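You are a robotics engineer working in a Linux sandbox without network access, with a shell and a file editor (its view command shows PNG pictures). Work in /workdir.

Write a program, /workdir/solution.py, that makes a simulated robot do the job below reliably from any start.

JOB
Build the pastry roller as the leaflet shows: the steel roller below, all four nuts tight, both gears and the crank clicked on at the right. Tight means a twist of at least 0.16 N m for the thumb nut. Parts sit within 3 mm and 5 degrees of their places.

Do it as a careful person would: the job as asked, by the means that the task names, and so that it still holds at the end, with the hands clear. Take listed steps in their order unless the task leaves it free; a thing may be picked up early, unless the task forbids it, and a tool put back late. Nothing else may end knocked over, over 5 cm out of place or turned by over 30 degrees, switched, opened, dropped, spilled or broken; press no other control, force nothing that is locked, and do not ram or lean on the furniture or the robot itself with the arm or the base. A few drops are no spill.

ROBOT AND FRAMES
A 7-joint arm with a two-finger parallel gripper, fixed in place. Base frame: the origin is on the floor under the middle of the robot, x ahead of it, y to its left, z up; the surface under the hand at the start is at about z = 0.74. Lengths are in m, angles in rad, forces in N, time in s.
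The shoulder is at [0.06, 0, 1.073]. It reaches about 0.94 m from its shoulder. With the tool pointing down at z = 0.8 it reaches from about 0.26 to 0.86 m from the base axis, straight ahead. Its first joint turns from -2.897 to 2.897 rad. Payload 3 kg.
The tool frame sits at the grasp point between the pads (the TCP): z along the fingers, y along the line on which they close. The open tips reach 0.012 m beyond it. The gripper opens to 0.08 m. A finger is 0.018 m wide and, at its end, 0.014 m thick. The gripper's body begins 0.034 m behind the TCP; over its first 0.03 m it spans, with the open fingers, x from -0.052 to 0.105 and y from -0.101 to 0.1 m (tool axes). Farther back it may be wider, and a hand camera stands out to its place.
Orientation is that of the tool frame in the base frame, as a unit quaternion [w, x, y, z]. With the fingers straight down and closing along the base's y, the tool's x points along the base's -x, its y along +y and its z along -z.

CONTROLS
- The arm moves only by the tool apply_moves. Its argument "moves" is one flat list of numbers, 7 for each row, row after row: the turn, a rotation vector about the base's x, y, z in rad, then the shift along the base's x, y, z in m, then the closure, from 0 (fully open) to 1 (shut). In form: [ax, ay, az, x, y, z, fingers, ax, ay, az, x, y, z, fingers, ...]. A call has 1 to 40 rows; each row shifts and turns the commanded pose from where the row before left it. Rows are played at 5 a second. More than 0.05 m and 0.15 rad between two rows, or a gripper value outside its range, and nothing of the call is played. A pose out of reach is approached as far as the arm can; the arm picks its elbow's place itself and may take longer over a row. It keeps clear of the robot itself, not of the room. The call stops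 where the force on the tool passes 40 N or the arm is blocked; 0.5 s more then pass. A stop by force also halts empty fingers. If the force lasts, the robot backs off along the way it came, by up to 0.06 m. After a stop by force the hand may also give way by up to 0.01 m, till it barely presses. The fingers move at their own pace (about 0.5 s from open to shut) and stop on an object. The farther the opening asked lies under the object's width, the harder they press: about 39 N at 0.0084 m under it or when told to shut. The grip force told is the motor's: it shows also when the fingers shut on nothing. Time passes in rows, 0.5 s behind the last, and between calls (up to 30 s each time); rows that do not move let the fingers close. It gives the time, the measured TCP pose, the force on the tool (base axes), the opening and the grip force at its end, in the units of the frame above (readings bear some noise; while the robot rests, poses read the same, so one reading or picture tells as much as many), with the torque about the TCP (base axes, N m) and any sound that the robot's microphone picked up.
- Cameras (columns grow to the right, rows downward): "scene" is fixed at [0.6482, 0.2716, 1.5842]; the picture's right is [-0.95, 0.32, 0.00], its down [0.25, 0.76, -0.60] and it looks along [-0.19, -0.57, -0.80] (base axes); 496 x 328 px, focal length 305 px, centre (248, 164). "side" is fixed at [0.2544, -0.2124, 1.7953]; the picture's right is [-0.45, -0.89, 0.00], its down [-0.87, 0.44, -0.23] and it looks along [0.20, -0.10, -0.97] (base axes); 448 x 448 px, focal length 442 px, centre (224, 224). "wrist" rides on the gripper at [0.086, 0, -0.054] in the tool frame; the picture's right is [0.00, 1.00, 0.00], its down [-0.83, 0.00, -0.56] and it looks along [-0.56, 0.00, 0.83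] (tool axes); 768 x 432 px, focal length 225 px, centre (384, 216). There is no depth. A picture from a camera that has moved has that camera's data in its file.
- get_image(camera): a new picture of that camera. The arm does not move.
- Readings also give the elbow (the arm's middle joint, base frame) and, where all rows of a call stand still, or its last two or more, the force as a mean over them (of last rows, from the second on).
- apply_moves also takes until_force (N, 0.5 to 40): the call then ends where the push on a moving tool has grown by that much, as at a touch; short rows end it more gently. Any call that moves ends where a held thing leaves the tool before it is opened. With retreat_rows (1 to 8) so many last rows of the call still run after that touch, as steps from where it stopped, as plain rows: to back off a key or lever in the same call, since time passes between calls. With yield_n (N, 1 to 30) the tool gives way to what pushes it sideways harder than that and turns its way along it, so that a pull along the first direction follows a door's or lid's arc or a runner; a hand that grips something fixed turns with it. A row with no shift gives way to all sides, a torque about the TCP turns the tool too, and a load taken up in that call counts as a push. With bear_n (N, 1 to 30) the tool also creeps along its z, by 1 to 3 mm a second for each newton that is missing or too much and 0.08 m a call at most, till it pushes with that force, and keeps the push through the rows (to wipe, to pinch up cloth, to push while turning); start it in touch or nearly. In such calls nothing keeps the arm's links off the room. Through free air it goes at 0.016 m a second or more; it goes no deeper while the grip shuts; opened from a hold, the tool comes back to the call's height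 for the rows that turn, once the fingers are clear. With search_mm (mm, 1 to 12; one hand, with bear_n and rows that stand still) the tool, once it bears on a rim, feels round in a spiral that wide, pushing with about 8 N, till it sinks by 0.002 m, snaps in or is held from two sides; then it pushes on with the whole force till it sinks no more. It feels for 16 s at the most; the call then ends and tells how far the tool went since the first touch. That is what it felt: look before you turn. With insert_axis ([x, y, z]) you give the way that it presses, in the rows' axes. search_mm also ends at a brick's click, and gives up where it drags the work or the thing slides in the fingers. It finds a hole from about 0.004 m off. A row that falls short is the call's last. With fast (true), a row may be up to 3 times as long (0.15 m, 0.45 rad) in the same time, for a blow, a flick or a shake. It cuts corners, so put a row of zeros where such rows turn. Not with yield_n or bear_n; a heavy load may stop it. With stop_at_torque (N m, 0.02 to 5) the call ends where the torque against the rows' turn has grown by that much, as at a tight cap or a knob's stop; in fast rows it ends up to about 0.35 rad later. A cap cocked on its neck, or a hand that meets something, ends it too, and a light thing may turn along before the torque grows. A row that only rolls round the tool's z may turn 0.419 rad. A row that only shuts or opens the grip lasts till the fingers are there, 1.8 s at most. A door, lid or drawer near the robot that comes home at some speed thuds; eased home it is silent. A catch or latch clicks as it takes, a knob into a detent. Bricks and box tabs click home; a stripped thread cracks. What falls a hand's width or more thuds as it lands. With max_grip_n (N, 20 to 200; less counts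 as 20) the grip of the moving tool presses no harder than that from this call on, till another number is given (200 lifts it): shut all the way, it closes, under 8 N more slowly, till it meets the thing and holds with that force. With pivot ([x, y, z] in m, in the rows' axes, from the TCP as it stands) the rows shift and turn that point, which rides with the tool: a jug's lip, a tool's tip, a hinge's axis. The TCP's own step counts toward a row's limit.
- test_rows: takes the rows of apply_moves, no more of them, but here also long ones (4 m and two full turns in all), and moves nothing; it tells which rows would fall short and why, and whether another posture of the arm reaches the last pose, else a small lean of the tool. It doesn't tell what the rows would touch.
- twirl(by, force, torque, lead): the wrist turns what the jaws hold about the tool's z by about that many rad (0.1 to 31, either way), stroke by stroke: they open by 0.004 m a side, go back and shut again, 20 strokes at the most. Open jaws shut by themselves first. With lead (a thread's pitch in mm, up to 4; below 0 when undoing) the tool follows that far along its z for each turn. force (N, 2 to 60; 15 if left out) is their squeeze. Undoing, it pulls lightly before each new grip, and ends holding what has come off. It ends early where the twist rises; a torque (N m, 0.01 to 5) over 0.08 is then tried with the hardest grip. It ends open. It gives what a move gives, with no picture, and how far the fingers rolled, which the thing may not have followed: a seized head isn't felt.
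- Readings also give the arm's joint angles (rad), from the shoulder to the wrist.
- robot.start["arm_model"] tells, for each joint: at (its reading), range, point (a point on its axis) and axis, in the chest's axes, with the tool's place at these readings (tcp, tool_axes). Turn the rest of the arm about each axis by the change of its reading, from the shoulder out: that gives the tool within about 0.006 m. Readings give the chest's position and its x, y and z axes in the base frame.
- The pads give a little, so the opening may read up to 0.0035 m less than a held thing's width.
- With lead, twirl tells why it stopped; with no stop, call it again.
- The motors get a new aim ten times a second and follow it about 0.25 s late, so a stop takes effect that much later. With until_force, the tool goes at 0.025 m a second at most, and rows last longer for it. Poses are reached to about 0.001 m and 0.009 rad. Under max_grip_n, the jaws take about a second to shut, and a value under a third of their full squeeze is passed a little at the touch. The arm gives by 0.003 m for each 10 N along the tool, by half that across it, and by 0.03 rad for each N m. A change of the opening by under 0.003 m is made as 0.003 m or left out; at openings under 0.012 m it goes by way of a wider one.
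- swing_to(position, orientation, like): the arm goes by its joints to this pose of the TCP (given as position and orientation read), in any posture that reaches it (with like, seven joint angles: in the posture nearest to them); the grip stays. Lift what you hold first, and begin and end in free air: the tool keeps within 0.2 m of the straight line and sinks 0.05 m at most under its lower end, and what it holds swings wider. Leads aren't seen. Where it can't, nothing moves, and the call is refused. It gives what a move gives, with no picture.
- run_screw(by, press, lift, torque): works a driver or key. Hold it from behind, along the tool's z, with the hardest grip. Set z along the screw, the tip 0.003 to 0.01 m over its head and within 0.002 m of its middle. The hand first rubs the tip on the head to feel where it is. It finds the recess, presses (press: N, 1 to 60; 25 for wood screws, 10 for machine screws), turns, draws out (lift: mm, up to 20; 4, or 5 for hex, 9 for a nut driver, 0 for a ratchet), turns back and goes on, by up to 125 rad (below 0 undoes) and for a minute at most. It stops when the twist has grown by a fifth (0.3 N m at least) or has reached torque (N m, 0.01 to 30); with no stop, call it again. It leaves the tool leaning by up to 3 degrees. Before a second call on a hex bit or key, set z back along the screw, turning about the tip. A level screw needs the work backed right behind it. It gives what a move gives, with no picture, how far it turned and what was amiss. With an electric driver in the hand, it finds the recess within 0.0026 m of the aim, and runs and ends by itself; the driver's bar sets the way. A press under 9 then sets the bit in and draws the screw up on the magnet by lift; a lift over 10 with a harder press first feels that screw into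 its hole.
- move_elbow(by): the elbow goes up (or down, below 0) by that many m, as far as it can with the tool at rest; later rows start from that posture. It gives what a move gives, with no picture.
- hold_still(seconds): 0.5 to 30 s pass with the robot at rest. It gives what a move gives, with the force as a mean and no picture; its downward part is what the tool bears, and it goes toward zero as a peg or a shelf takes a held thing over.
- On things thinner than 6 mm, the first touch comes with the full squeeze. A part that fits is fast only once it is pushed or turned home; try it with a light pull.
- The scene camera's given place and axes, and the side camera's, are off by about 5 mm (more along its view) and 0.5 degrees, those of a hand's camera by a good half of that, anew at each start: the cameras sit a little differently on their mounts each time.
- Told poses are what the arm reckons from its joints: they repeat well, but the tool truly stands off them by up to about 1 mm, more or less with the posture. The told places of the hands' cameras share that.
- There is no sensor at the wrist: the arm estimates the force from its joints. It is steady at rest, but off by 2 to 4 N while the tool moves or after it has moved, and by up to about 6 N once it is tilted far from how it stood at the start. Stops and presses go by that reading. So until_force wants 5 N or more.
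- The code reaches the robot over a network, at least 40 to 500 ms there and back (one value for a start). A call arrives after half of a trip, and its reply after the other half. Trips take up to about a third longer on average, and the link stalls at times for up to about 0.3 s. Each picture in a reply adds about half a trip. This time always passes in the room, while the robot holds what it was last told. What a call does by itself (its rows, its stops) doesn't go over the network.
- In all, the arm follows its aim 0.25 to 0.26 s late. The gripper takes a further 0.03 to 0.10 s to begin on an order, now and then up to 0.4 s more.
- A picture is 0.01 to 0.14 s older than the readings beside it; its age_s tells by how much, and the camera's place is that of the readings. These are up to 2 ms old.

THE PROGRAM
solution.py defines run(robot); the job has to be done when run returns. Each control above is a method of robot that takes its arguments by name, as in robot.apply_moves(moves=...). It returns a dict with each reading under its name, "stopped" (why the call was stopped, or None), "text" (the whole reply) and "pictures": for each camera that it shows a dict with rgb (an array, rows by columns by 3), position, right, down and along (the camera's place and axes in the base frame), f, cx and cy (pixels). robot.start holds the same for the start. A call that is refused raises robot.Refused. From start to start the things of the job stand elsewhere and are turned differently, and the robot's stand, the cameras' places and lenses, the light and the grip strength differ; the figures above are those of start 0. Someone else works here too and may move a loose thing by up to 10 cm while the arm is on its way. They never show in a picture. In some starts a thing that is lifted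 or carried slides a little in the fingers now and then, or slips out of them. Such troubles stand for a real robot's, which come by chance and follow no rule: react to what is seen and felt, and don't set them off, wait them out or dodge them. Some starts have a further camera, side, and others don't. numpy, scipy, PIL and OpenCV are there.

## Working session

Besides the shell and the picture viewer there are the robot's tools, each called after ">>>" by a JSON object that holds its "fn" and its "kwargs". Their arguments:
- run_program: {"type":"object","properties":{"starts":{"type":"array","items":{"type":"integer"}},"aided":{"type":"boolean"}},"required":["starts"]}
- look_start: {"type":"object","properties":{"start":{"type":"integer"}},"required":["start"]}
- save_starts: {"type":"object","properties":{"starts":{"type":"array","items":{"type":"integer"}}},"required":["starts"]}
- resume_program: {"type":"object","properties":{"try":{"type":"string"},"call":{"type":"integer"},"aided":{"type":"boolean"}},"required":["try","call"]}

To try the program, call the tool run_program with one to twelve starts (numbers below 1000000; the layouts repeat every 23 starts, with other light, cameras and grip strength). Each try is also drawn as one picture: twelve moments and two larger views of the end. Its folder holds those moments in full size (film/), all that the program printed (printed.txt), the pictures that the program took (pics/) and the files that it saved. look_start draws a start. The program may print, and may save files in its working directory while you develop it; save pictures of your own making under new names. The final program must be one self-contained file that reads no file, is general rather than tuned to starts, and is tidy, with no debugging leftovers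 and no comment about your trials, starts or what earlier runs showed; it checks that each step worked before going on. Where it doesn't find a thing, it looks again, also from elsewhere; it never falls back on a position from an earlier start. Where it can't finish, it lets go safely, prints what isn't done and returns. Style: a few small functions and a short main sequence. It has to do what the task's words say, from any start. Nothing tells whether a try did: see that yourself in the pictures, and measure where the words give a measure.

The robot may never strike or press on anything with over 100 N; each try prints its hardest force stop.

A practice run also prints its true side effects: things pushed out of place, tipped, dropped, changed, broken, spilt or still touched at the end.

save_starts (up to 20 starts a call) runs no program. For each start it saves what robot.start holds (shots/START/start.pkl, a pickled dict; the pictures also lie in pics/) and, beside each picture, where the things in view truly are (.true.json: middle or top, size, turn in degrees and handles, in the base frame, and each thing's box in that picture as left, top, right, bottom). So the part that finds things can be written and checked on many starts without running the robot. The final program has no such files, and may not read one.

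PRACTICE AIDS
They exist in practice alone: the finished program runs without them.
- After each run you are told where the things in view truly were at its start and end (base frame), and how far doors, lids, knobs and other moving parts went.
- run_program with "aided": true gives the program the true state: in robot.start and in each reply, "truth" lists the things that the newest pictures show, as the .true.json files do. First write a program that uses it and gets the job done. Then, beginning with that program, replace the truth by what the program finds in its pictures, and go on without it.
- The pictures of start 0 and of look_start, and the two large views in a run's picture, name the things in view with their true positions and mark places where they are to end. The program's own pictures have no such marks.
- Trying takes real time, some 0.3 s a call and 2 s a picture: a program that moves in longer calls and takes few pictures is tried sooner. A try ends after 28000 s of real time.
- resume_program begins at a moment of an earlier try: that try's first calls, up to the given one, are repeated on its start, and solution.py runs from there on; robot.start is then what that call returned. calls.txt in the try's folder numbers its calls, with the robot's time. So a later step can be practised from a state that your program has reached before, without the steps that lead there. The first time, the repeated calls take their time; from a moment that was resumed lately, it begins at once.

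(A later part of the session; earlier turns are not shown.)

```bash
cd /workdir; ls; ls src dev runs; wc -l src/*.py dev/*.py
```

```text
__pycache__
dev
pics
runs
shots
solution.py
src
start0
tmp
dev:
aid.py
build.py
lib.py
m1.py
m2.py
m3.py
m4.py
meas.py
mk.sh
rec.py
sheet.py
t_survey.py
x1.py
x2.py
x3.py
x4.py
x5.py
x_common.py

runs:
002_start1
004_start0
005_start0
006_start0
007_start0
008_start0
008_start1
009_start0
010_start23
011_start23
012_start23
013_start23
014_start23
015_start23
016_start23
017_start10
017_start12
017_start14
017_start16
017_start2
017_start4
017_start5
017_start9

src:
a_geometry.py
b_parts.py
c_vision.py
d_arm.py
e_room.py
f_plan.py
  167 src/a_geometry.py
  111 src/b_parts.py
  112 src/c_vision.py
  117 src/d_arm.py
   84 src/e_room.py
   87 src/f_plan.py
   29 dev/aid.py
    5 dev/build.py
    4 dev/lib.py
   15 dev/m1.py
   11 dev/m2.py
   40 dev/m3.py
   37 dev/m4.py
   88 dev/meas.py
   18 dev/rec.py
    9 dev/sheet.py
   23 dev/t_survey.py
   42 dev/x1.py
   22 dev/x2.py
   73 dev/x3.py
   11 dev/x4.py
    9 dev/x5.py
   42 dev/x_common.py
 1156 total
```

```bash
cd /workdir; cat src/a_geometry.py src/b_parts.py
```

```text
"""Builds the pastry roller: finds each part by its edges, plans a grip, fits it, checks it."""
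import collections
import functools
import itertools

import cv2
import numpy as np
from scipy.spatial.distance import cdist
from scipy.spatial.transform import Rotation

MM = 0.001
X, Y, Z = np.eye(3)


# ---------------------------------------------------------------- poses

def pose(rotation=np.eye(3), position=(0, 0, 0)):
    result = np.eye(4)
    result[:3, :3], result[:3, 3] = rotation, position
    return result


def shift(vector):
    return pose(position=vector)


def turn(axis, degrees):
    return pose(Rotation.from_rotvec(np.radians(degrees) * np.asarray(axis, float)).as_matrix())


def inverse(frame):
    return pose(frame[:3, :3].T, -frame[:3, :3].T @ frame[:3, 3])


def carry(frame, points):
    return points @ frame[:3, :3].T + frame[:3, 3]


def unit(vectors):
    return vectors / np.maximum(np.linalg.norm(vectors, axis=-1, keepdims=True), 1e-12)


def twist(start, end):
    """The turn and the shift, in the outer axes, that lead from one pose to another."""
    rotation = Rotation.from_matrix(end[:3, :3] @ start[:3, :3].T).as_rotvec()
    return np.r_[rotation, end[:3, 3] - start[:3, 3]]


def twisted(frame, step):
    return pose(Rotation.from_rotvec(step[:3]).as_matrix() @ frame[:3, :3], frame[:3, 3] + step[3:])


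def apart(first, second):
    """Distance in metres and angle in degrees between two poses."""
    step = twist(first, second)
    return np.linalg.norm(step[3:]), np.degrees(np.linalg.norm(step[:3]))


# ---------------------------------------------------------------- shapes (sizes in mm)

def box(x, y, z):
    """A solid from three spans; a single number is a width about zero."""
    spans = np.array([(-s / 2, s / 2) if np.isscalar(s) else s for s in (x, y, z)]) * MM
    return spans.min(1), spans.max(1), -1


def rod(axis, span, diameter, at=(0, 0, 0)):
    spans = [span if i == axis else (at[i] - diameter / 2, at[i] + diameter / 2) for i in range(3)]
    return (*box(*spans)[:2], axis)


def line(start, end, spacing=4 * MM):
    count = int(np.clip(round(np.linalg.norm(end - start) / spacing), 2, 24))
    points = start + np.outer((np.arange(count) + 0.5) / count, end - start)
    return np.c_[points, np.tile(unit(end - start), (count, 1))]


def ring(axis, centre, radius):
    count = 12 if radius < 7 * MM else 24
    angle = (np.arange(count)[:, None] + 0.5) * 2 * np.pi / count
    u, v = np.eye(3)[(axis + 1) % 3], np.eye(3)[(axis + 2) % 3]
    return np.c_[centre + radius * (np.cos(angle) * u + np.sin(angle) * v), np.cos(angle) * v - np.sin(angle) * u]


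def hole(axis, centre, diameter):
    return ring(axis, np.array(centre) * MM, diameter / 2 * MM)


def solid_edges(low, high, axis):
    if axis >= 0:
        radius = (high - low)[axis - 1] / 2
        ends = [np.where(np.arange(3) == axis, end, (low + high) / 2) for end in (low, high)]
        return [ring(axis, end, radius) for end in ends]
    corners = [np.where(bits, high, low) for bits in itertools.product((0, 1), repeat=3)]
    return [line(corners[i], corners[i + d]) for d in (1, 2, 4) for i in range(8) if not i & d]


def solid_skin(low, high, axis):
    spacing = max(5 * MM, np.max(high - low) / 40)
    ticks = [np.linspace(a, b, int((b - a) / spacing) + 2 + (axis not in (-1, i))) for i, (a, b) in enumerate(zip(low, high))]
    points = np.stack(np.meshgrid(*ticks), -1).reshape(-1, 3)
    points = points[((points == low) | (points == high)).any(1)]
    if axis >= 0:
        out = (points - (low + high) / 2) * (np.arange(3) != axis)
        points += unit(out) * np.abs(out).max(1, keepdims=True) - out
    return points


class Shape:
    """Boxes and rods along the axes of a part's own frame, with the edges that they show."""

    def __init__(self, solids, marks=(), plain=()):
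        self.low, self.high, self.axis = (np.array(column) for column in zip(*solids, *plain))
        self.edges = np.vstack([edge for solid in solids for edge in solid_edges(*solid)] + list(marks))
        self.rods = [solid for solid in solids if solid[2] >= 0]
        self.solids = [*solids, *plain]
        self.corners = np.vstack([np.where(bits, self.high, self.low) for bits in itertools.product((0, 1), repeat=3)])

    def skin(self):
        return np.vstack([solid_skin(*solid) for solid in self.solids])

    def gap(self, points):
        """The distance of the nearest point from the shape, up to 4 cm; below zero if it lies within."""
        points = points[((points > self.low.min(0) - 0.04) & (points < self.high.max(0) + 0.04)).all(1)]
        middle, half = points[:, None] - (self.low + self.high) / 2, (self.high - self.low) / 2
        beyond = np.abs(middle) - half
        for i in np.flatnonzero(self.axis >= 0):
            axis = self.axis[i]
            beyond[:, i, axis - 1] = np.hypot(middle[:, i, axis - 1], middle[:, i, axis - 2]) - half[i, axis - 1]
            beyond[:, i, axis - 2] = -1
        return np.min(np.linalg.norm(np.maximum(beyond, 0), axis=2) + np.minimum(beyond.max(2), 0), initial=0.04)

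    def hides(self, points, eye, grow=-0.2 * MM):
        """Which of the points lie in or behind the shape, as seen from the eye."""
        ray = eye - points
        ray = np.where(np.abs(ray) < 1e-9, 1e-9, ray)[:, None]
        first = (self.low - grow - points[:, None]) / ray
        second = (self.high + grow - points[:, None]) / ray
        near = np.maximum(np.minimum(first, second).max(2), 0)
        far = np.minimum(np.maximum(first, second).min(2), 1)
        for i in np.flatnonzero(self.axis >= 0):
            across = np.arange(3) != self.axis[i]
            start, way = (points - (self.low[i] + self.high[i]) / 2)[:, across], ray[:, 0, across]
            radius = (self.high[i] - self.low[i])[across][0] / 2 + grow
            square = (way ** 2).sum(1)
            middle = -(start * way).sum(1) / square
            half = np.sqrt(np.maximum(middle ** 2 - ((start ** 2).sum(1) - radius ** 2) / square, 0))
            near[:, i], far[:, i] = np.maximum(near[:, i], middle - half), np.minimum(far[:, i], middle + half)
        return (far > near).any(1)

    def contours(self, eye):
        """Points and directions of all edges, with the outlines that the rods show to the eye."""
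        edges = [self.edges]
        for low, high, axis in self.rods:
            along, radius = np.eye(3)[axis], (high - low)[axis - 1] / 2
            centre, half = (low + high) / 2, along * (high - low) / 2
            sight = (eye - centre) * (1 - along)
            cosine = min(radius / max(np.linalg.norm(sight), 1e-9), 1)
            for sign in (1, -1):
                out = cosine * unit(sight) + sign * np.sqrt(1 - cosine ** 2) * np.cross(along, unit(sight))
                edges.append(line(centre + radius * out - half, centre + radius * out + half))
        return np.vstack(edges)

    def outline(self, eye):
        edges = self.contours(eye)
        return edges[~self.hides(edges[:, :3], eye)]


# ---------------------------------------------------------------- the parts (sizes in mm)

POSTS = [(x, y) for x in (-85, 85) for y in (-30, 30)]
POST_TOP = 173 * MM
HALF_TURN = turn(Z, 180)


def at(x=0, y=0, z=0):
    return shift(np.array([x, y, z]) * MM)


Hold = collections.namedtuple('Hold', 'frame width cost')
ALL_ROUND = range(-180, 180, 15)


def holds(centre, width, closing, approach, tilts=ALL_ROUND, cost=0.0):
    """Tool poses in a part's frame about one closing line, with the hand either way round."""
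    ways = [(side * closing, turn(closing, tilt)[:3, :3] @ approach) for tilt in tilts for side in (1, -1)]
    return [Hold(at(*centre) @ pose(np.array([np.cross(y, z), y, z]).T), width * MM, cost) for y, z in ways]


class Kind:
    """A sort of part: its shape and paint, the poses it can rest in, its symmetries and its holds."""

    def __init__(self, name, shape, paint, rests, twins=(), holds=(), axle=None, light=False):
        self.name, self.shape, self.paint, self.rests, self.holds, self.axle = name, shape, paint, rests, holds, axle
        self.light = light
        self.twins = np.array([np.eye(4), *twins] if axle is None else [turn(axle, angle) for angle in ALL_ROUND])


def block(name, height, paint, grooves):
    top = height / 2
    marks = [hole(2, (0, y, z), 9.2) for y in (-30, 30) for z in (-top, top)]
    for side in grooves:
        marks += [line(np.array([-8, y, side * top]) * MM, np.array([8, y, side * top]) * MM) for y in (-6.3, 6.3)]
        arcs = np.vstack([hole(0, (x, 0, side * top), 12.6) for x in (-8, 8)])
        marks.append(arcs[np.abs(arcs[:, 2]) < top * MM])
    shape = Shape([box(16, 84, height)], marks)
    for side in grooves:
        points, along_y = shape.edges[:, :3] / MM, np.abs(shape.edges[:, 4]) > 0.999
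        shape.edges = shape.edges[~(along_y & (np.abs(points[:, 1]) < 6.3) & (side * points[:, 2] > top - 0.1))]
    grips = [hold for y in (0, 15, 33) for z in (top - 5, 5 - top) for hold in holds((0, y, z), 16, X, -Z, cost=y / 30)]
    grips += [hold for y in (15, 33) for x in (-8, 8) for hold in holds((x, y, 0), height, Z, -X, cost=1.5)]
    flips = [turn(X, 180), turn(Y, 180)] if len(grooves) == 2 else []
    return Kind(name, shape, paint, [at(z=top)], [HALF_TURN] + flips, grips, light=True)


def roller(name, reach, paint):
    shape = Shape([rod(0, 120, 40), rod(0, (60, 76), 18), rod(0, (-76, -60), 18), rod(0, (76, 94), 12),
                   rod(0, (-96, -76), 12), rod(0, (94, reach), 10)])
    grips = [hold for x in (0, -15, 15) for hold in holds((x, 0, 0), 40, Y, -Z, range(-30, 31, 15), abs(x) / 15)]
    return Kind(name, shape, paint, [at(z=28)], holds=grips, axle=X)


def gear(name, paint):
    shape = Shape([rod(0, 12, 43), rod(0, (6, 14), 22)], [hole(0, (x, 0, 0), 10.4) for x in (-6, 14)])
    grips = holds((9.5, 0, 3), 41, Y, -Z, range(45, 76, 5))
    return Kind(name, shape, paint, [at(z=28)], holds=grips, axle=X)


BASE = Kind('base', Shape(
    [box(216, (-72, 66), (0, 14)), box(52.6, (-63.3, -42.7), (14, 52.5))]
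    + [box((x - 9.3, x + 9.3), 87, (14, 62)) for x in (-85, 85)]
    + [rod(2, (62, 172.5), 7.8, (x, y, 0)) for x, y in POSTS],
    solid_edges(*box(41, (-57.5, -48.5), (45, 52.5)))), 'teal', [at()])
LEAFLET = Kind('leaflet', Shape([box(420, (0, 2), (0, 300))]), 'cream', [at(z=4) @ turn(X, -30)])
HOLDER = Kind('holder', Shape([box(80, 70, (0, 10)), box(53, 21, (10, 40))], solid_edges(*box(41, 9, (30, 40)))),
              'wood', [at()], [HALF_TURN])
BOTTOM = block('bottom bearing', 22, 'yellow', [1])
DOUBLE = block('double bearing', 41.6, 'white', [1, -1])
COVER = block('bearing cover', 24, 'black', [-1])
STEEL = roller('steel roller', 137, 'steel')
WOODEN = roller('wooden roller', 113, 'brown')
YELLOW = gear('yellow gear', 'yellow')
BLUE = gear('blue gear', 'blue')
FEED = Kind('feed table', Shape([box(116, 54, (32, 36)), box(40, 8, (-52, 32)), box((-58, -54.5), 54, (36, 52)),
                                 box((54.5, 58), 54, (36, 52))]), 'steel', [at(z=52), at(z=62)], [HALF_TURN],
            holds((0, 0, 39), 54, Y, -Z, range(-45, 46, 15))
            + [hold for y in (-18, 0, 18) for z in (50, 53)
               for hold in holds((56.2, y, z), 3.5, X, -Z, range(-90, 91, 15), z / 30)])
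BAR = Kind('cross bar', Shape([box(196, 20, 8)], [hole(2, (x, 0, z), 9.3) for x in (-85, 85) for z in (-4, 4)]),
           'red', [at(z=16)], [HALF_TURN, turn(X, 180), turn(Y, 180)],
           [hold for x in (0, -20, 20) for hold in holds((x, 0, 5), 20, Y, -Z, range(-45, 46, 15), abs(x) / 20)])
NUT = Kind('thumb nut', Shape([rod(2, (-3.5, 8.5), 27.6), rod(2, (-8.5, -3.5), 18)],
                              [hole(2, (0, 0, z), 8.6) for z in (-8.5, 8.5)]),
           'black', [at(z=8.5)], holds=holds((0, 0, 5.5), 28, Y, -Z, (0,)), axle=Z)
CRANK = Kind('crank', Shape([rod(0, (21, 64), 22, (0, 0, -60)), rod(0, (0, 23), 22), box((15, 20), 13, (-66, -11))],
                            [hole(0, (0, 0, 0), 10)]), 'wood', [at(z=11) @ turn(X, 90), at(z=11) @ turn(X, -90)],
             holds=[hold for side in (1, -1) for hold in holds((38, 3 * side, -60), 22, Z, -side * Y, (0, -15, 15))])


# A seat: the part's place on the base, the way in, how far before its place the part meets its guide,
# and how far before its place it may be let go to slide the rest.
Seat = collections.namedtuple('Seat', 'kind frame way entry slide')


def on_posts(kind, x, y, z):
    top, bottom = z * MM + kind.shape.high[:, 2].max(), z * MM + kind.shape.low[:, 2].min()
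    return Seat(kind, at(x, y, z), -Z, POST_TOP - bottom, max(POST_TOP - top - 4 * MM, 0))


STACK = [*(on_posts(BOTTOM, x, 0, 73) for x in (-85, 85)),
         Seat(STEEL, at(z=84), -Z, 10 * MM, 0),
         Seat(FEED, at(0, -53, 66), -Z, 38.5 * MM, 22 * MM),
         *(on_posts(DOUBLE, x, 0, 105) for x in (-85, 85)),
         Seat(WOODEN, at(z=126), -Z, 10 * MM, 0),
         *(on_posts(COVER, x, 0, 138) for x in (-85, 85)),
         *(on_posts(BAR, 0, y, 154) for y in (30, -30))]
NUTS = [on_posts(NUT, x, y, 166.5) for x, y in POSTS]
```

```bash
cd /workdir; cat src/c_vision.py src/d_arm.py
```

```text
# ---------------------------------------------------------------- seeing

MOUNT = at(86.2, 0, -55.5) @ turn(Y, -34.2) @ turn(Z, 90)
ON_TABLE = (0.2, 0.2, 20, 20, 20, 0.5)
ANYWHERE = (10, 10, 10, 10, 10, 10)


class Thing:
    """One part and where it is believed to be."""

    def __init__(self, kind, frame):
        self.kind, self.frame = kind, frame

    def hides(self, points, eye, grow=-0.2 * MM):
        local = inverse(self.frame)
        return self.kind.shape.hides(carry(local, points), carry(local, eye), grow)


def fingers(width):
    half = width / 2 / MM
    return [box(x, (side * (half + inner), side * (half + outer)), z) for side in (1, -1)
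            for x, inner, outer, z in ((18, 0, 14, (-8, 11.6)), (20, 2, 21, (-20, -8)), (22, 3, 28, (-35, -20)))]


class View:
    """A picture of the hand's camera. The lens is the camera's true pose in the frame of the told one."""

    def __init__(self, picture, width, lens):
        axes = np.array([picture['right'], picture['down'], picture['along']]).T
        self.told = pose(Rotation.from_matrix(axes).as_matrix(), picture['position'])
        self.tool, self.camera = self.told @ inverse(MOUNT), self.told @ lens
        self.focal, self.centre = picture['f'], np.array([picture['cx'], picture['cy']]) - 0.5
        self.image = cv2.GaussianBlur(np.asarray(picture['rgb'], np.float32), (0, 0), 0.6)
        self.size = np.array(self.image.shape[1::-1])
        self.hand = Shape([box(42, 206, (-100, -35)), *fingers(width)])

    def project(self, points):
        local = carry(inverse(self.camera), points)
        return local[..., :2] / np.maximum(local[..., 2:], 1e-3) * self.focal + self.centre

    def sees(self, points, others=()):
        """Which points lie in the picture, with neither the hand nor other things before them."""
        pixels = self.project(points)
        seen = ((pixels > 4) & (pixels < self.size - 5)).all(1)
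        seen[seen] = ~self.hand.hides(carry(inverse(self.tool), points[seen]), MOUNT[:3, 3], 2.5 * MM)
        for other in others:
            seen[seen] = ~other.hides(points[seen], self.camera[:3, 3])
        return seen

    def outline(self, thing, others=()):
        """The thing's visible edges, as points and directions in its own frame."""
        edges = thing.kind.shape.outline(carry(inverse(thing.frame), self.camera[:3, 3]))
        return edges[self.sees(carry(thing.frame, edges[:, :3]), others)]

    def normals(self, frame, edges):
        pixels = self.project(carry(frame, edges[:, :3]))
        along = unit(self.project(carry(frame, edges[:, :3] + 1e-4 * edges[:, 3:])) - pixels)
        return pixels, along[:, ::-1] * (1, -1)

    def offsets(self, pixels, normals, reach):
        """How far along each normal the picture has an edge, and how far that edge can be trusted."""
        steps = np.arange(-reach - 1, reach + 1.01, 0.5)
        grid, along = pixels[:, None] + steps[:, None] * normals[:, None], normals[:, None, ::-1] * (1, -1)
        profile = sum(cv2.remap(self.image, (grid + side * along).astype(np.float32), None, cv2.INTER_CUBIC)
                      for side in (-1, 0, 1)) / 3
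        slope = np.linalg.norm(profile[:, 2:] - profile[:, :-2], axis=2)
        peak = (slope[:, 1:-1] >= slope[:, :-2]) & (slope[:, 1:-1] > slope[:, 2:])
        merit = peak * np.sqrt(slope[:, 1:-1]) * np.exp(-(steps[2:-2] / reach) ** 2)
        best = merit.argmax(1)
        before, here, after = (slope[np.arange(len(best)), best + i] for i in range(3))
        offsets = steps[best + 2] + 0.25 * (before - after) / np.minimum(before - 2 * here + after, -1e-6)
        return np.clip(offsets, -reach, reach), np.clip((here - 3) / 10, 0, 1) * (merit.max(1) > 0)

    def equations(self, frame, edges, reach):
        """How the edges move in the picture with a twist of the thing and of the lens, and how far they should."""
        pixels, normals = self.normals(frame, edges)
        points = carry(frame, edges[:, :3])
        local = carry(inverse(self.camera), points)
        slope = np.c_[normals, -(normals * local[:, :2]).sum(1) / local[:, 2]] * self.focal / local[:, 2:]
        outer = slope @ self.camera[:3, :3].T
        return np.c_[np.cross(points - frame[:3, 3], outer), outer, -np.cross(local, slope), -slope,
                     np.transpose(self.offsets(pixels, normals, reach))]


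def fit(thing, views, slack, others=(), reaches=(8, 6, 4, 3, 2, 1.5, 1.5), axes=np.eye(3), lens_slack=(0,) * 6):
    """Moves the thing, and the lens if it has slack, till its edges lie on those in the pictures.

    A slack holds the likely errors: three turns in degrees and three shifts in mm, along the given axes.
    Tells the share of the edges that were matched.
    """
    units = np.tile(np.repeat([np.radians(1), MM], 3), 2) * np.r_[slack, lens_slack]
    basis = np.eye(12)
    basis[:3, :3] = basis[3:6, 3:6] = axes
    basis, total, share = basis * units, np.zeros(12), 0.0
    for count, reach in enumerate(reaches):
        if count % 3 == 0:
            outlines = [(view, view.outline(thing, others)) for view in views]
        rows = [view.equations(thing.frame, edges, reach) for view, edges in outlines if len(edges)]
        if sum(map(len, rows)) < 12:
            return 0.0
        rows, step = np.vstack(rows), np.zeros(12)
        slopes, offsets, trust = rows[:, :12] @ basis, rows[:, 12], rows[:, 13]
        for _ in range(5):
            weights = trust / (1 + ((offsets - slopes @ step) / (0.25 * reach)) ** 2) / reach
            step = np.linalg.solve((slopes.T * weights) @ slopes + np.eye(12), (slopes.T * weights) @ offsets - total)
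        total, change = total + step, basis @ step
        thing.frame, share = twisted(thing.frame, change[:6]), np.mean(trust * (np.abs(offsets - slopes @ step) < 0.8))
        for view in views:
            view.camera = view.camera @ twisted(np.eye(4), change[6:])
    return share


# ---------------------------------------------------------------- the arm

class Trouble(Exception):
    """A step did not go as planned."""


class Kinematics:
    """Where the joints put the tool and the links, and which joint angles reach a pose."""

    def __init__(self, start):
        model = start['arm_model']
        chest = pose(np.array(start['chest axes']).T, start['chest position'])
        self.zero, self.limits = np.array(model['at']), np.array(model['range'])
        self.points = carry(chest, np.array(model['point']))
        self.axes = unit(np.array(model['axis']) @ chest[:3, :3].T)
        self.tool = chest @ pose(Rotation.from_matrix(np.array(model['tool_axes']).T).as_matrix(), model['tcp'])
        self.shoulder = self.points[1]

    def forward(self, joints):
        """The tool's pose, and a point on each joint's axis with the axis."""
        spins = Rotation.from_rotvec(self.axes * (joints - self.zero)[:, None]).as_matrix()
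        moved, points, axes = np.eye(4), [], []
        for spin, point, axis in zip(spins, self.points, self.axes):
            points.append(carry(moved, point))
            axes.append(moved[:3, :3] @ axis)
            moved = moved @ pose(spin, point - spin @ point)
        return moved @ self.tool, np.array(points), np.array(axes)

    def solve(self, goal, joints):
        """Joint angles near the given ones that reach the goal clear of their limits, or None."""
        low, high = self.limits[:, 0] + 0.12, self.limits[:, 1] - 0.12
        low[3] = 0.62
        for count in range(40):
            tool, points, axes = self.forward(joints)
            error = twist(tool, goal)
            if count > 2 and np.abs(error).max() < 5e-4:
                return joints
            jacobian = np.c_[axes, np.cross(axes, tool[:3, 3] - points)].T
            solver = jacobian.T @ np.linalg.inv(jacobian @ jacobian.T + 1e-4 * np.eye(6))
            ease = -0.5 * joints * (np.arange(7) == 2) * (count < 8)
            step = solver @ (error - jacobian @ ease) + ease
            joints = np.clip(joints + step * min(1, 0.6 / np.abs(step).max()), low, high)
        return None

    def within_reach(self, goals):
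        """A quick test of poses by the distance of the wrist from the shoulder."""
        offset = goals[..., :3, 3] - 0.207 * goals[..., :3, 2] - self.shoulder
        along = (offset * goals[..., :3, 2]).sum(-1)
        return np.hypot(np.sqrt(np.abs((offset ** 2).sum(-1) - along ** 2)) - 0.088, along) < 0.717

    def posture(self, goal):
        """The plain, elbow-up joint angles for a pose, or None."""
        offset = goal[:3, 3] - 0.2 * goal[:3, 2] - self.shoulder
        if not self.within_reach(goal):
            return None
        joints = np.array([np.arctan2(offset[1], offset[0]), 0.4, 0, 1.8, 0, 1.0, 0])
        rolls = np.linspace(*self.limits[6], 9)[1:-1]
        seeds = sorted((np.r_[joints[:6], roll] for roll in rolls), key=lambda q: apart(self.forward(q)[0], goal)[1])
        return self.solve(goal, seeds[0])


class Arm:
    """Moves the tool through poses, and keeps the newest readings."""

    def __init__(self, robot):
        self.robot, self.model, self.closure = robot, Kinematics(robot.start), 0.0
        self.read(robot.start)
        self.aim = self.tool

    def read(self, reply):
        self.reply, self.width = reply, reply['width']
        self.tool = pose(Rotation.from_quat(np.roll(reply['orientation'], -1)).as_matrix(), reply['position'])
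        self.joints, self.force = np.array(reply['joint angles']), np.array(reply['force'])
        return reply

    def act(self, control, **arguments):
        """Runs a control after which the commanded pose is the one reached."""
        self.read(getattr(self.robot, control)(**arguments))
        self.aim = self.tool
        return self.reply

    def move(self, *goals, pace=0.04, rest=0, **options):
        """Goes straight from goal to goal; tells why it was stopped, or None."""
        rows = []
        for goal in goals:
            step = twist(self.aim, goal)
            count = int(max(np.linalg.norm(step[:3]) / 0.14, np.linalg.norm(step[3:]) / pace)) + 1
            rows += [[*(step / count), self.closure]] * count
            self.aim = goal
        rows += [[0] * 6 + [self.closure]] * rest
        for first in range(0, len(rows), 40):
            reply = self.read(self.robot.apply_moves(moves=np.ravel(rows[first:first + 40]).tolist(), **options))
            if reply['stopped'] or 'bear_n' in options:
                self.aim = self.tool
                return reply['stopped']
        if apart(self.aim, self.tool)[0] > 12 * MM:
            self.aim = self.tool
            return 'fell short'
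        return None

    def follow(self, poses):
        """Goes through a dense chain of poses in rows of about full length."""
        goals = [self.aim]
        for here, following in zip(poses, poses[1:]):
            distance, angle = apart(goals[-1], following)
            if distance > 0.04 or angle > 8:
                goals.append(here)
        return self.move(*goals[1:], poses[-1], pace=0.045)

    def jaws(self, *openings):
        """Takes the fingers through the openings, one to a row."""
        rows = [[0] * 6 + [float(np.clip(1 - opening / 0.08, 0, 1))] for opening in (*openings, openings[-1])]
        self.closure = rows[-1][6]
        if self.read(self.robot.apply_moves(moves=np.ravel(rows).tolist()))['stopped']:
            self.aim = self.tool
```

```bash
cd /workdir; cat src/e_room.py src/f_plan.py
```

```text
# ---------------------------------------------------------------- moving about the room

@functools.lru_cache
def hand(width_mm):
    return Shape([box(38, 204, (-82, -34.5)), box(64, 204, (-105, -82)), box((-52.5, -19), 31, (-82, -45)),
                  box((78, 105.5), 26, (-80, -50)), box((19, 78), 14, (-96, -70)), rod(2, (-280, -105), 104),
                  *fingers(width_mm * MM)])


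class Room:
    """The arm among the things that are known, and the thing that it holds."""

    def __init__(self, robot):
        self.robot, self.arm = robot, Arm(robot)
        self.things, self.table, self.lens = [], 0.74, np.eye(4)
        self.held, self.in_hand = None, np.eye(4)

    def look(self):
        view = View(self.robot.get_image(camera='wrist')['pictures']['wrist'], self.arm.width, self.lens)
        self.arm.tool = view.tool
        if self.held:
            self.held.frame = view.tool @ self.in_hand
        return view

    def others(self, *spared):
        return [thing for thing in self.things if thing not in spared and thing is not self.held]

    def cloud(self, *spared):
        return np.vstack([np.zeros((1, 3))] + [carry(t.frame, t.kind.shape.skin) for t in self.others(*spared)])

    def clearance(self, tool, width, cloud):
        """How far the hand stays from the points and from the table."""
        shape = hand(round(width / MM))
        return min(shape.gap(carry(inverse(tool), cloud)), carry(tool, shape.edges[:, :3])[:, 2].min() - self.table + MM)

    def link_clearance(self, joints, cloud):
        """How far the forearm and the wrist stay from the points and from the table."""
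        _, points, axes = self.arm.model.forward(joints)
        forearm = np.linspace(points[5], points[3], 7)
        balls = np.vstack([forearm + 0.05 * axes[5], forearm - 0.05 * axes[5]])
        return min(cdist(balls, cloud[::3]).min(), balls[:, 2].min() - self.table) - 0.07

    def path_clearance(self, joints, cloud):
        tool = self.arm.model.forward(joints)[0]
        gap = min(self.clearance(tool, self.arm.width, cloud), self.link_clearance(joints, cloud))
        if self.held:
            frame, shape = tool @ self.in_hand, self.held.kind.shape
            gap = min(gap, shape.gap(carry(inverse(frame), cloud)), carry(frame, shape.skin)[:, 2].min() - self.table)
        return gap

    def raised(self, joints, height):
        """Joint angles with the tool lifted to a height, drawn in towards the shoulder if need be."""
        tool = self.arm.model.forward(joints)[0]
        inward = unit((self.arm.model.shoulder - tool[:3, 3]) * (1, 1, 0))
        for back in (0, 0.03, 0.06, 0.1, 0.15):
            found = self.arm.model.solve(shift(max(height - tool[2, 3], 0) * Z + back * inward) @ tool, joints)
            if found is not None:
                return found
        return joints

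    def route(self, goal, cloud):
        """The lowest path to a pose that keeps clear, as joint angles, or None."""
        start, end = self.arm.joints, self.arm.model.posture(goal)
        if end is None:
            return None
        wanted = min(20 * MM, self.path_clearance(start, cloud) - 2 * MM, self.path_clearance(end, cloud) - 2 * MM)
        for height in self.table + np.array([0, 0.1, 0.16, 0.22, 0.26, 0.3, 0.34, 0.38, 0.44]):
            stops = [start, self.raised(start, height), self.raised(end, height), end]
            path = [joints for a, b in zip(stops, stops[1:])
                    for joints in np.linspace(a, b, int(np.abs(b - a).max() / 0.05) + 2)[1:]]
            if all(self.path_clearance(joints, cloud) >= wanted for joints in path):
                return path
        return None

    def travel(self, goal):
        """Goes to a pose through free air."""
        path = self.route(goal, self.cloud())
        if path is None:
            raise Trouble('no free way')
        stopped = self.arm.follow([self.arm.model.forward(joints)[0] for joints in path[:-1]] + [goal])
        if stopped:
            raise Trouble(stopped)


# ---------------------------------------------------------------- choosing a hold

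PLAY, MARGIN, HOVER = 10 * MM, 2 * MM, 28 * MM
Goal = collections.namedtuple('Goal', 'frame way lead slide')
Stance = collections.namedtuple('Stance', 'cost tool opening short', defaults=(None, None, 0))
Plan = collections.namedtuple('Plan', 'cost hold pick place', defaults=(None,) * 3)

# The hand may meet a light part askew, since the pads square it up as they shut: turn, cost, wider opening.
SQUARE = [(np.eye(4), 0, 0)]
SKEWS = SQUARE + [(at(z=-0.3 * abs(bank)) @ turn(X, bank) @ turn(Z, yaw), 1 + (abs(bank) + abs(yaw)) / 20,
                   (0.1 * abs(bank) + 0.4 * abs(yaw)) * MM)
                  for bank in (0, -10, 10, -18, 18) for yaw in (0, -20, 20, -35, 35) if bank or yaw]


def stances(room, frames, hold, skews=SQUARE):
    """The ways to put the hand on a part from above and within reach, the most upright first."""
    turns, costs, wider = (np.array(column) for column in zip(*skews))
    tools = (frames @ hold.frame)[:, None] @ turns
    lean, bank = np.degrees(np.arccos(np.clip(-tools[..., 2, 2], -1, 1))), np.degrees(np.abs(tools[..., 2, 1]))
    lowest = (tools[..., 2, :3] @ hand(26).corners.T).min(-1) + tools[..., 2, 3]
    fine = (lean < 76) & (lowest > room.table) & room.arm.model.within_reach(tools)
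    costs = costs + lean / 45 + bank / 15
    found = [Stance(costs[i, j], tools[i, j], min(hold.width + PLAY + wider[j], 0.08)) for i, j in np.argwhere(fine)]
    return sorted(found, key=lambda stance: stance.cost)


def strain(room, poses, opening, cloud):
    """How hard it is to take the open hand through the poses, or infinity."""
    gap = 1.0
    for tool in poses:
        gap = min(gap, room.clearance(tool, opening, cloud))
        if gap < MARGIN:
            return np.inf
    model = room.arm.model
    joints = model.posture(poses[0])
    if joints is None or model.solve(poses[-1], joints) is None or room.link_clearance(joints, cloud) < MARGIN:
        return np.inf
    spare = np.minimum(joints - model.limits[:, 0], model.limits[:, 1] - joints)
    cramp = np.maximum(np.array([0.3, 0.3, 0.3, 0.9, 0.3, 0.3, 0.6]) - spare, 0).sum()
    return 0.5 * max(0, 1 - gap / (8 * MM)) + 2 * cramp + 0.03 * abs(joints[6] - model.limits[6].mean())


def judge_pick(room, stance, everything, rest):
    lifts = [at(z=up) @ stance.tool for up in (20, 45)]
    cost = strain(room, [stance.tool @ at(z=-back) for back in (0, 15, 30, 50)], stance.opening, everything)
    if cost < np.inf and min(room.clearance(tool, stance.opening, rest) for tool in lifts) < MARGIN:
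        cost = np.inf
    return stance._replace(cost=stance.cost + cost)


def judge_place(room, stance, goal, rest):
    """Finds how far along the way in the hand can bring the part."""
    for short in np.linspace(0, goal.slide, int(goal.slide / (3 * MM)) + 1):
        if room.clearance(shift(-short * goal.way) @ stance.tool, stance.opening, rest) >= MARGIN:
            poses = [shift(-back * goal.way) @ stance.tool for back in np.linspace(short, goal.lead, 8)]
            cost = strain(room, poses, stance.opening, rest) + short / 0.06
            return stance._replace(cost=stance.cost + cost, short=short)
    return Stance(np.inf)


def best_stance(options, judge, limit=np.inf):
    best = Stance(np.inf)
    for stance in options:
        if stance.cost < min(best.cost, limit):
            best = min(best, judge(stance), key=lambda found: found.cost)
    return best


def plan_hold(room, thing, goal):
    """The best hold that serves both where the thing lies and at the goal, or None."""
    kind, everything, rest = thing.kind, room.cloud(), room.cloud(thing)
    options = []
    for hold in kind.holds:
        places = stances(room, goal.frame @ kind.twins, hold)
        picks = places and stances(room, thing.frame @ kind.twins, hold, SKEWS if kind.light else SQUARE)
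        if picks:
            options.append((hold.cost + picks[0].cost + places[0].cost, hold, picks, places))
    best = Plan(np.inf)
    for bound, hold, picks, places in sorted(options, key=lambda option: option[0]):
        if bound < best.cost - 0.3:
            place = best_stance(places, lambda stance: judge_place(room, stance, goal, rest))
            limit = best.cost - hold.cost - place.cost if place.cost < np.inf else 0
            pick = best_stance(picks, lambda stance: judge_pick(room, stance, everything, rest), limit)
            best = min(best, Plan(hold.cost + pick.cost + place.cost, hold, pick, place), key=lambda plan: plan.cost)
    return best if best.hold else None
```

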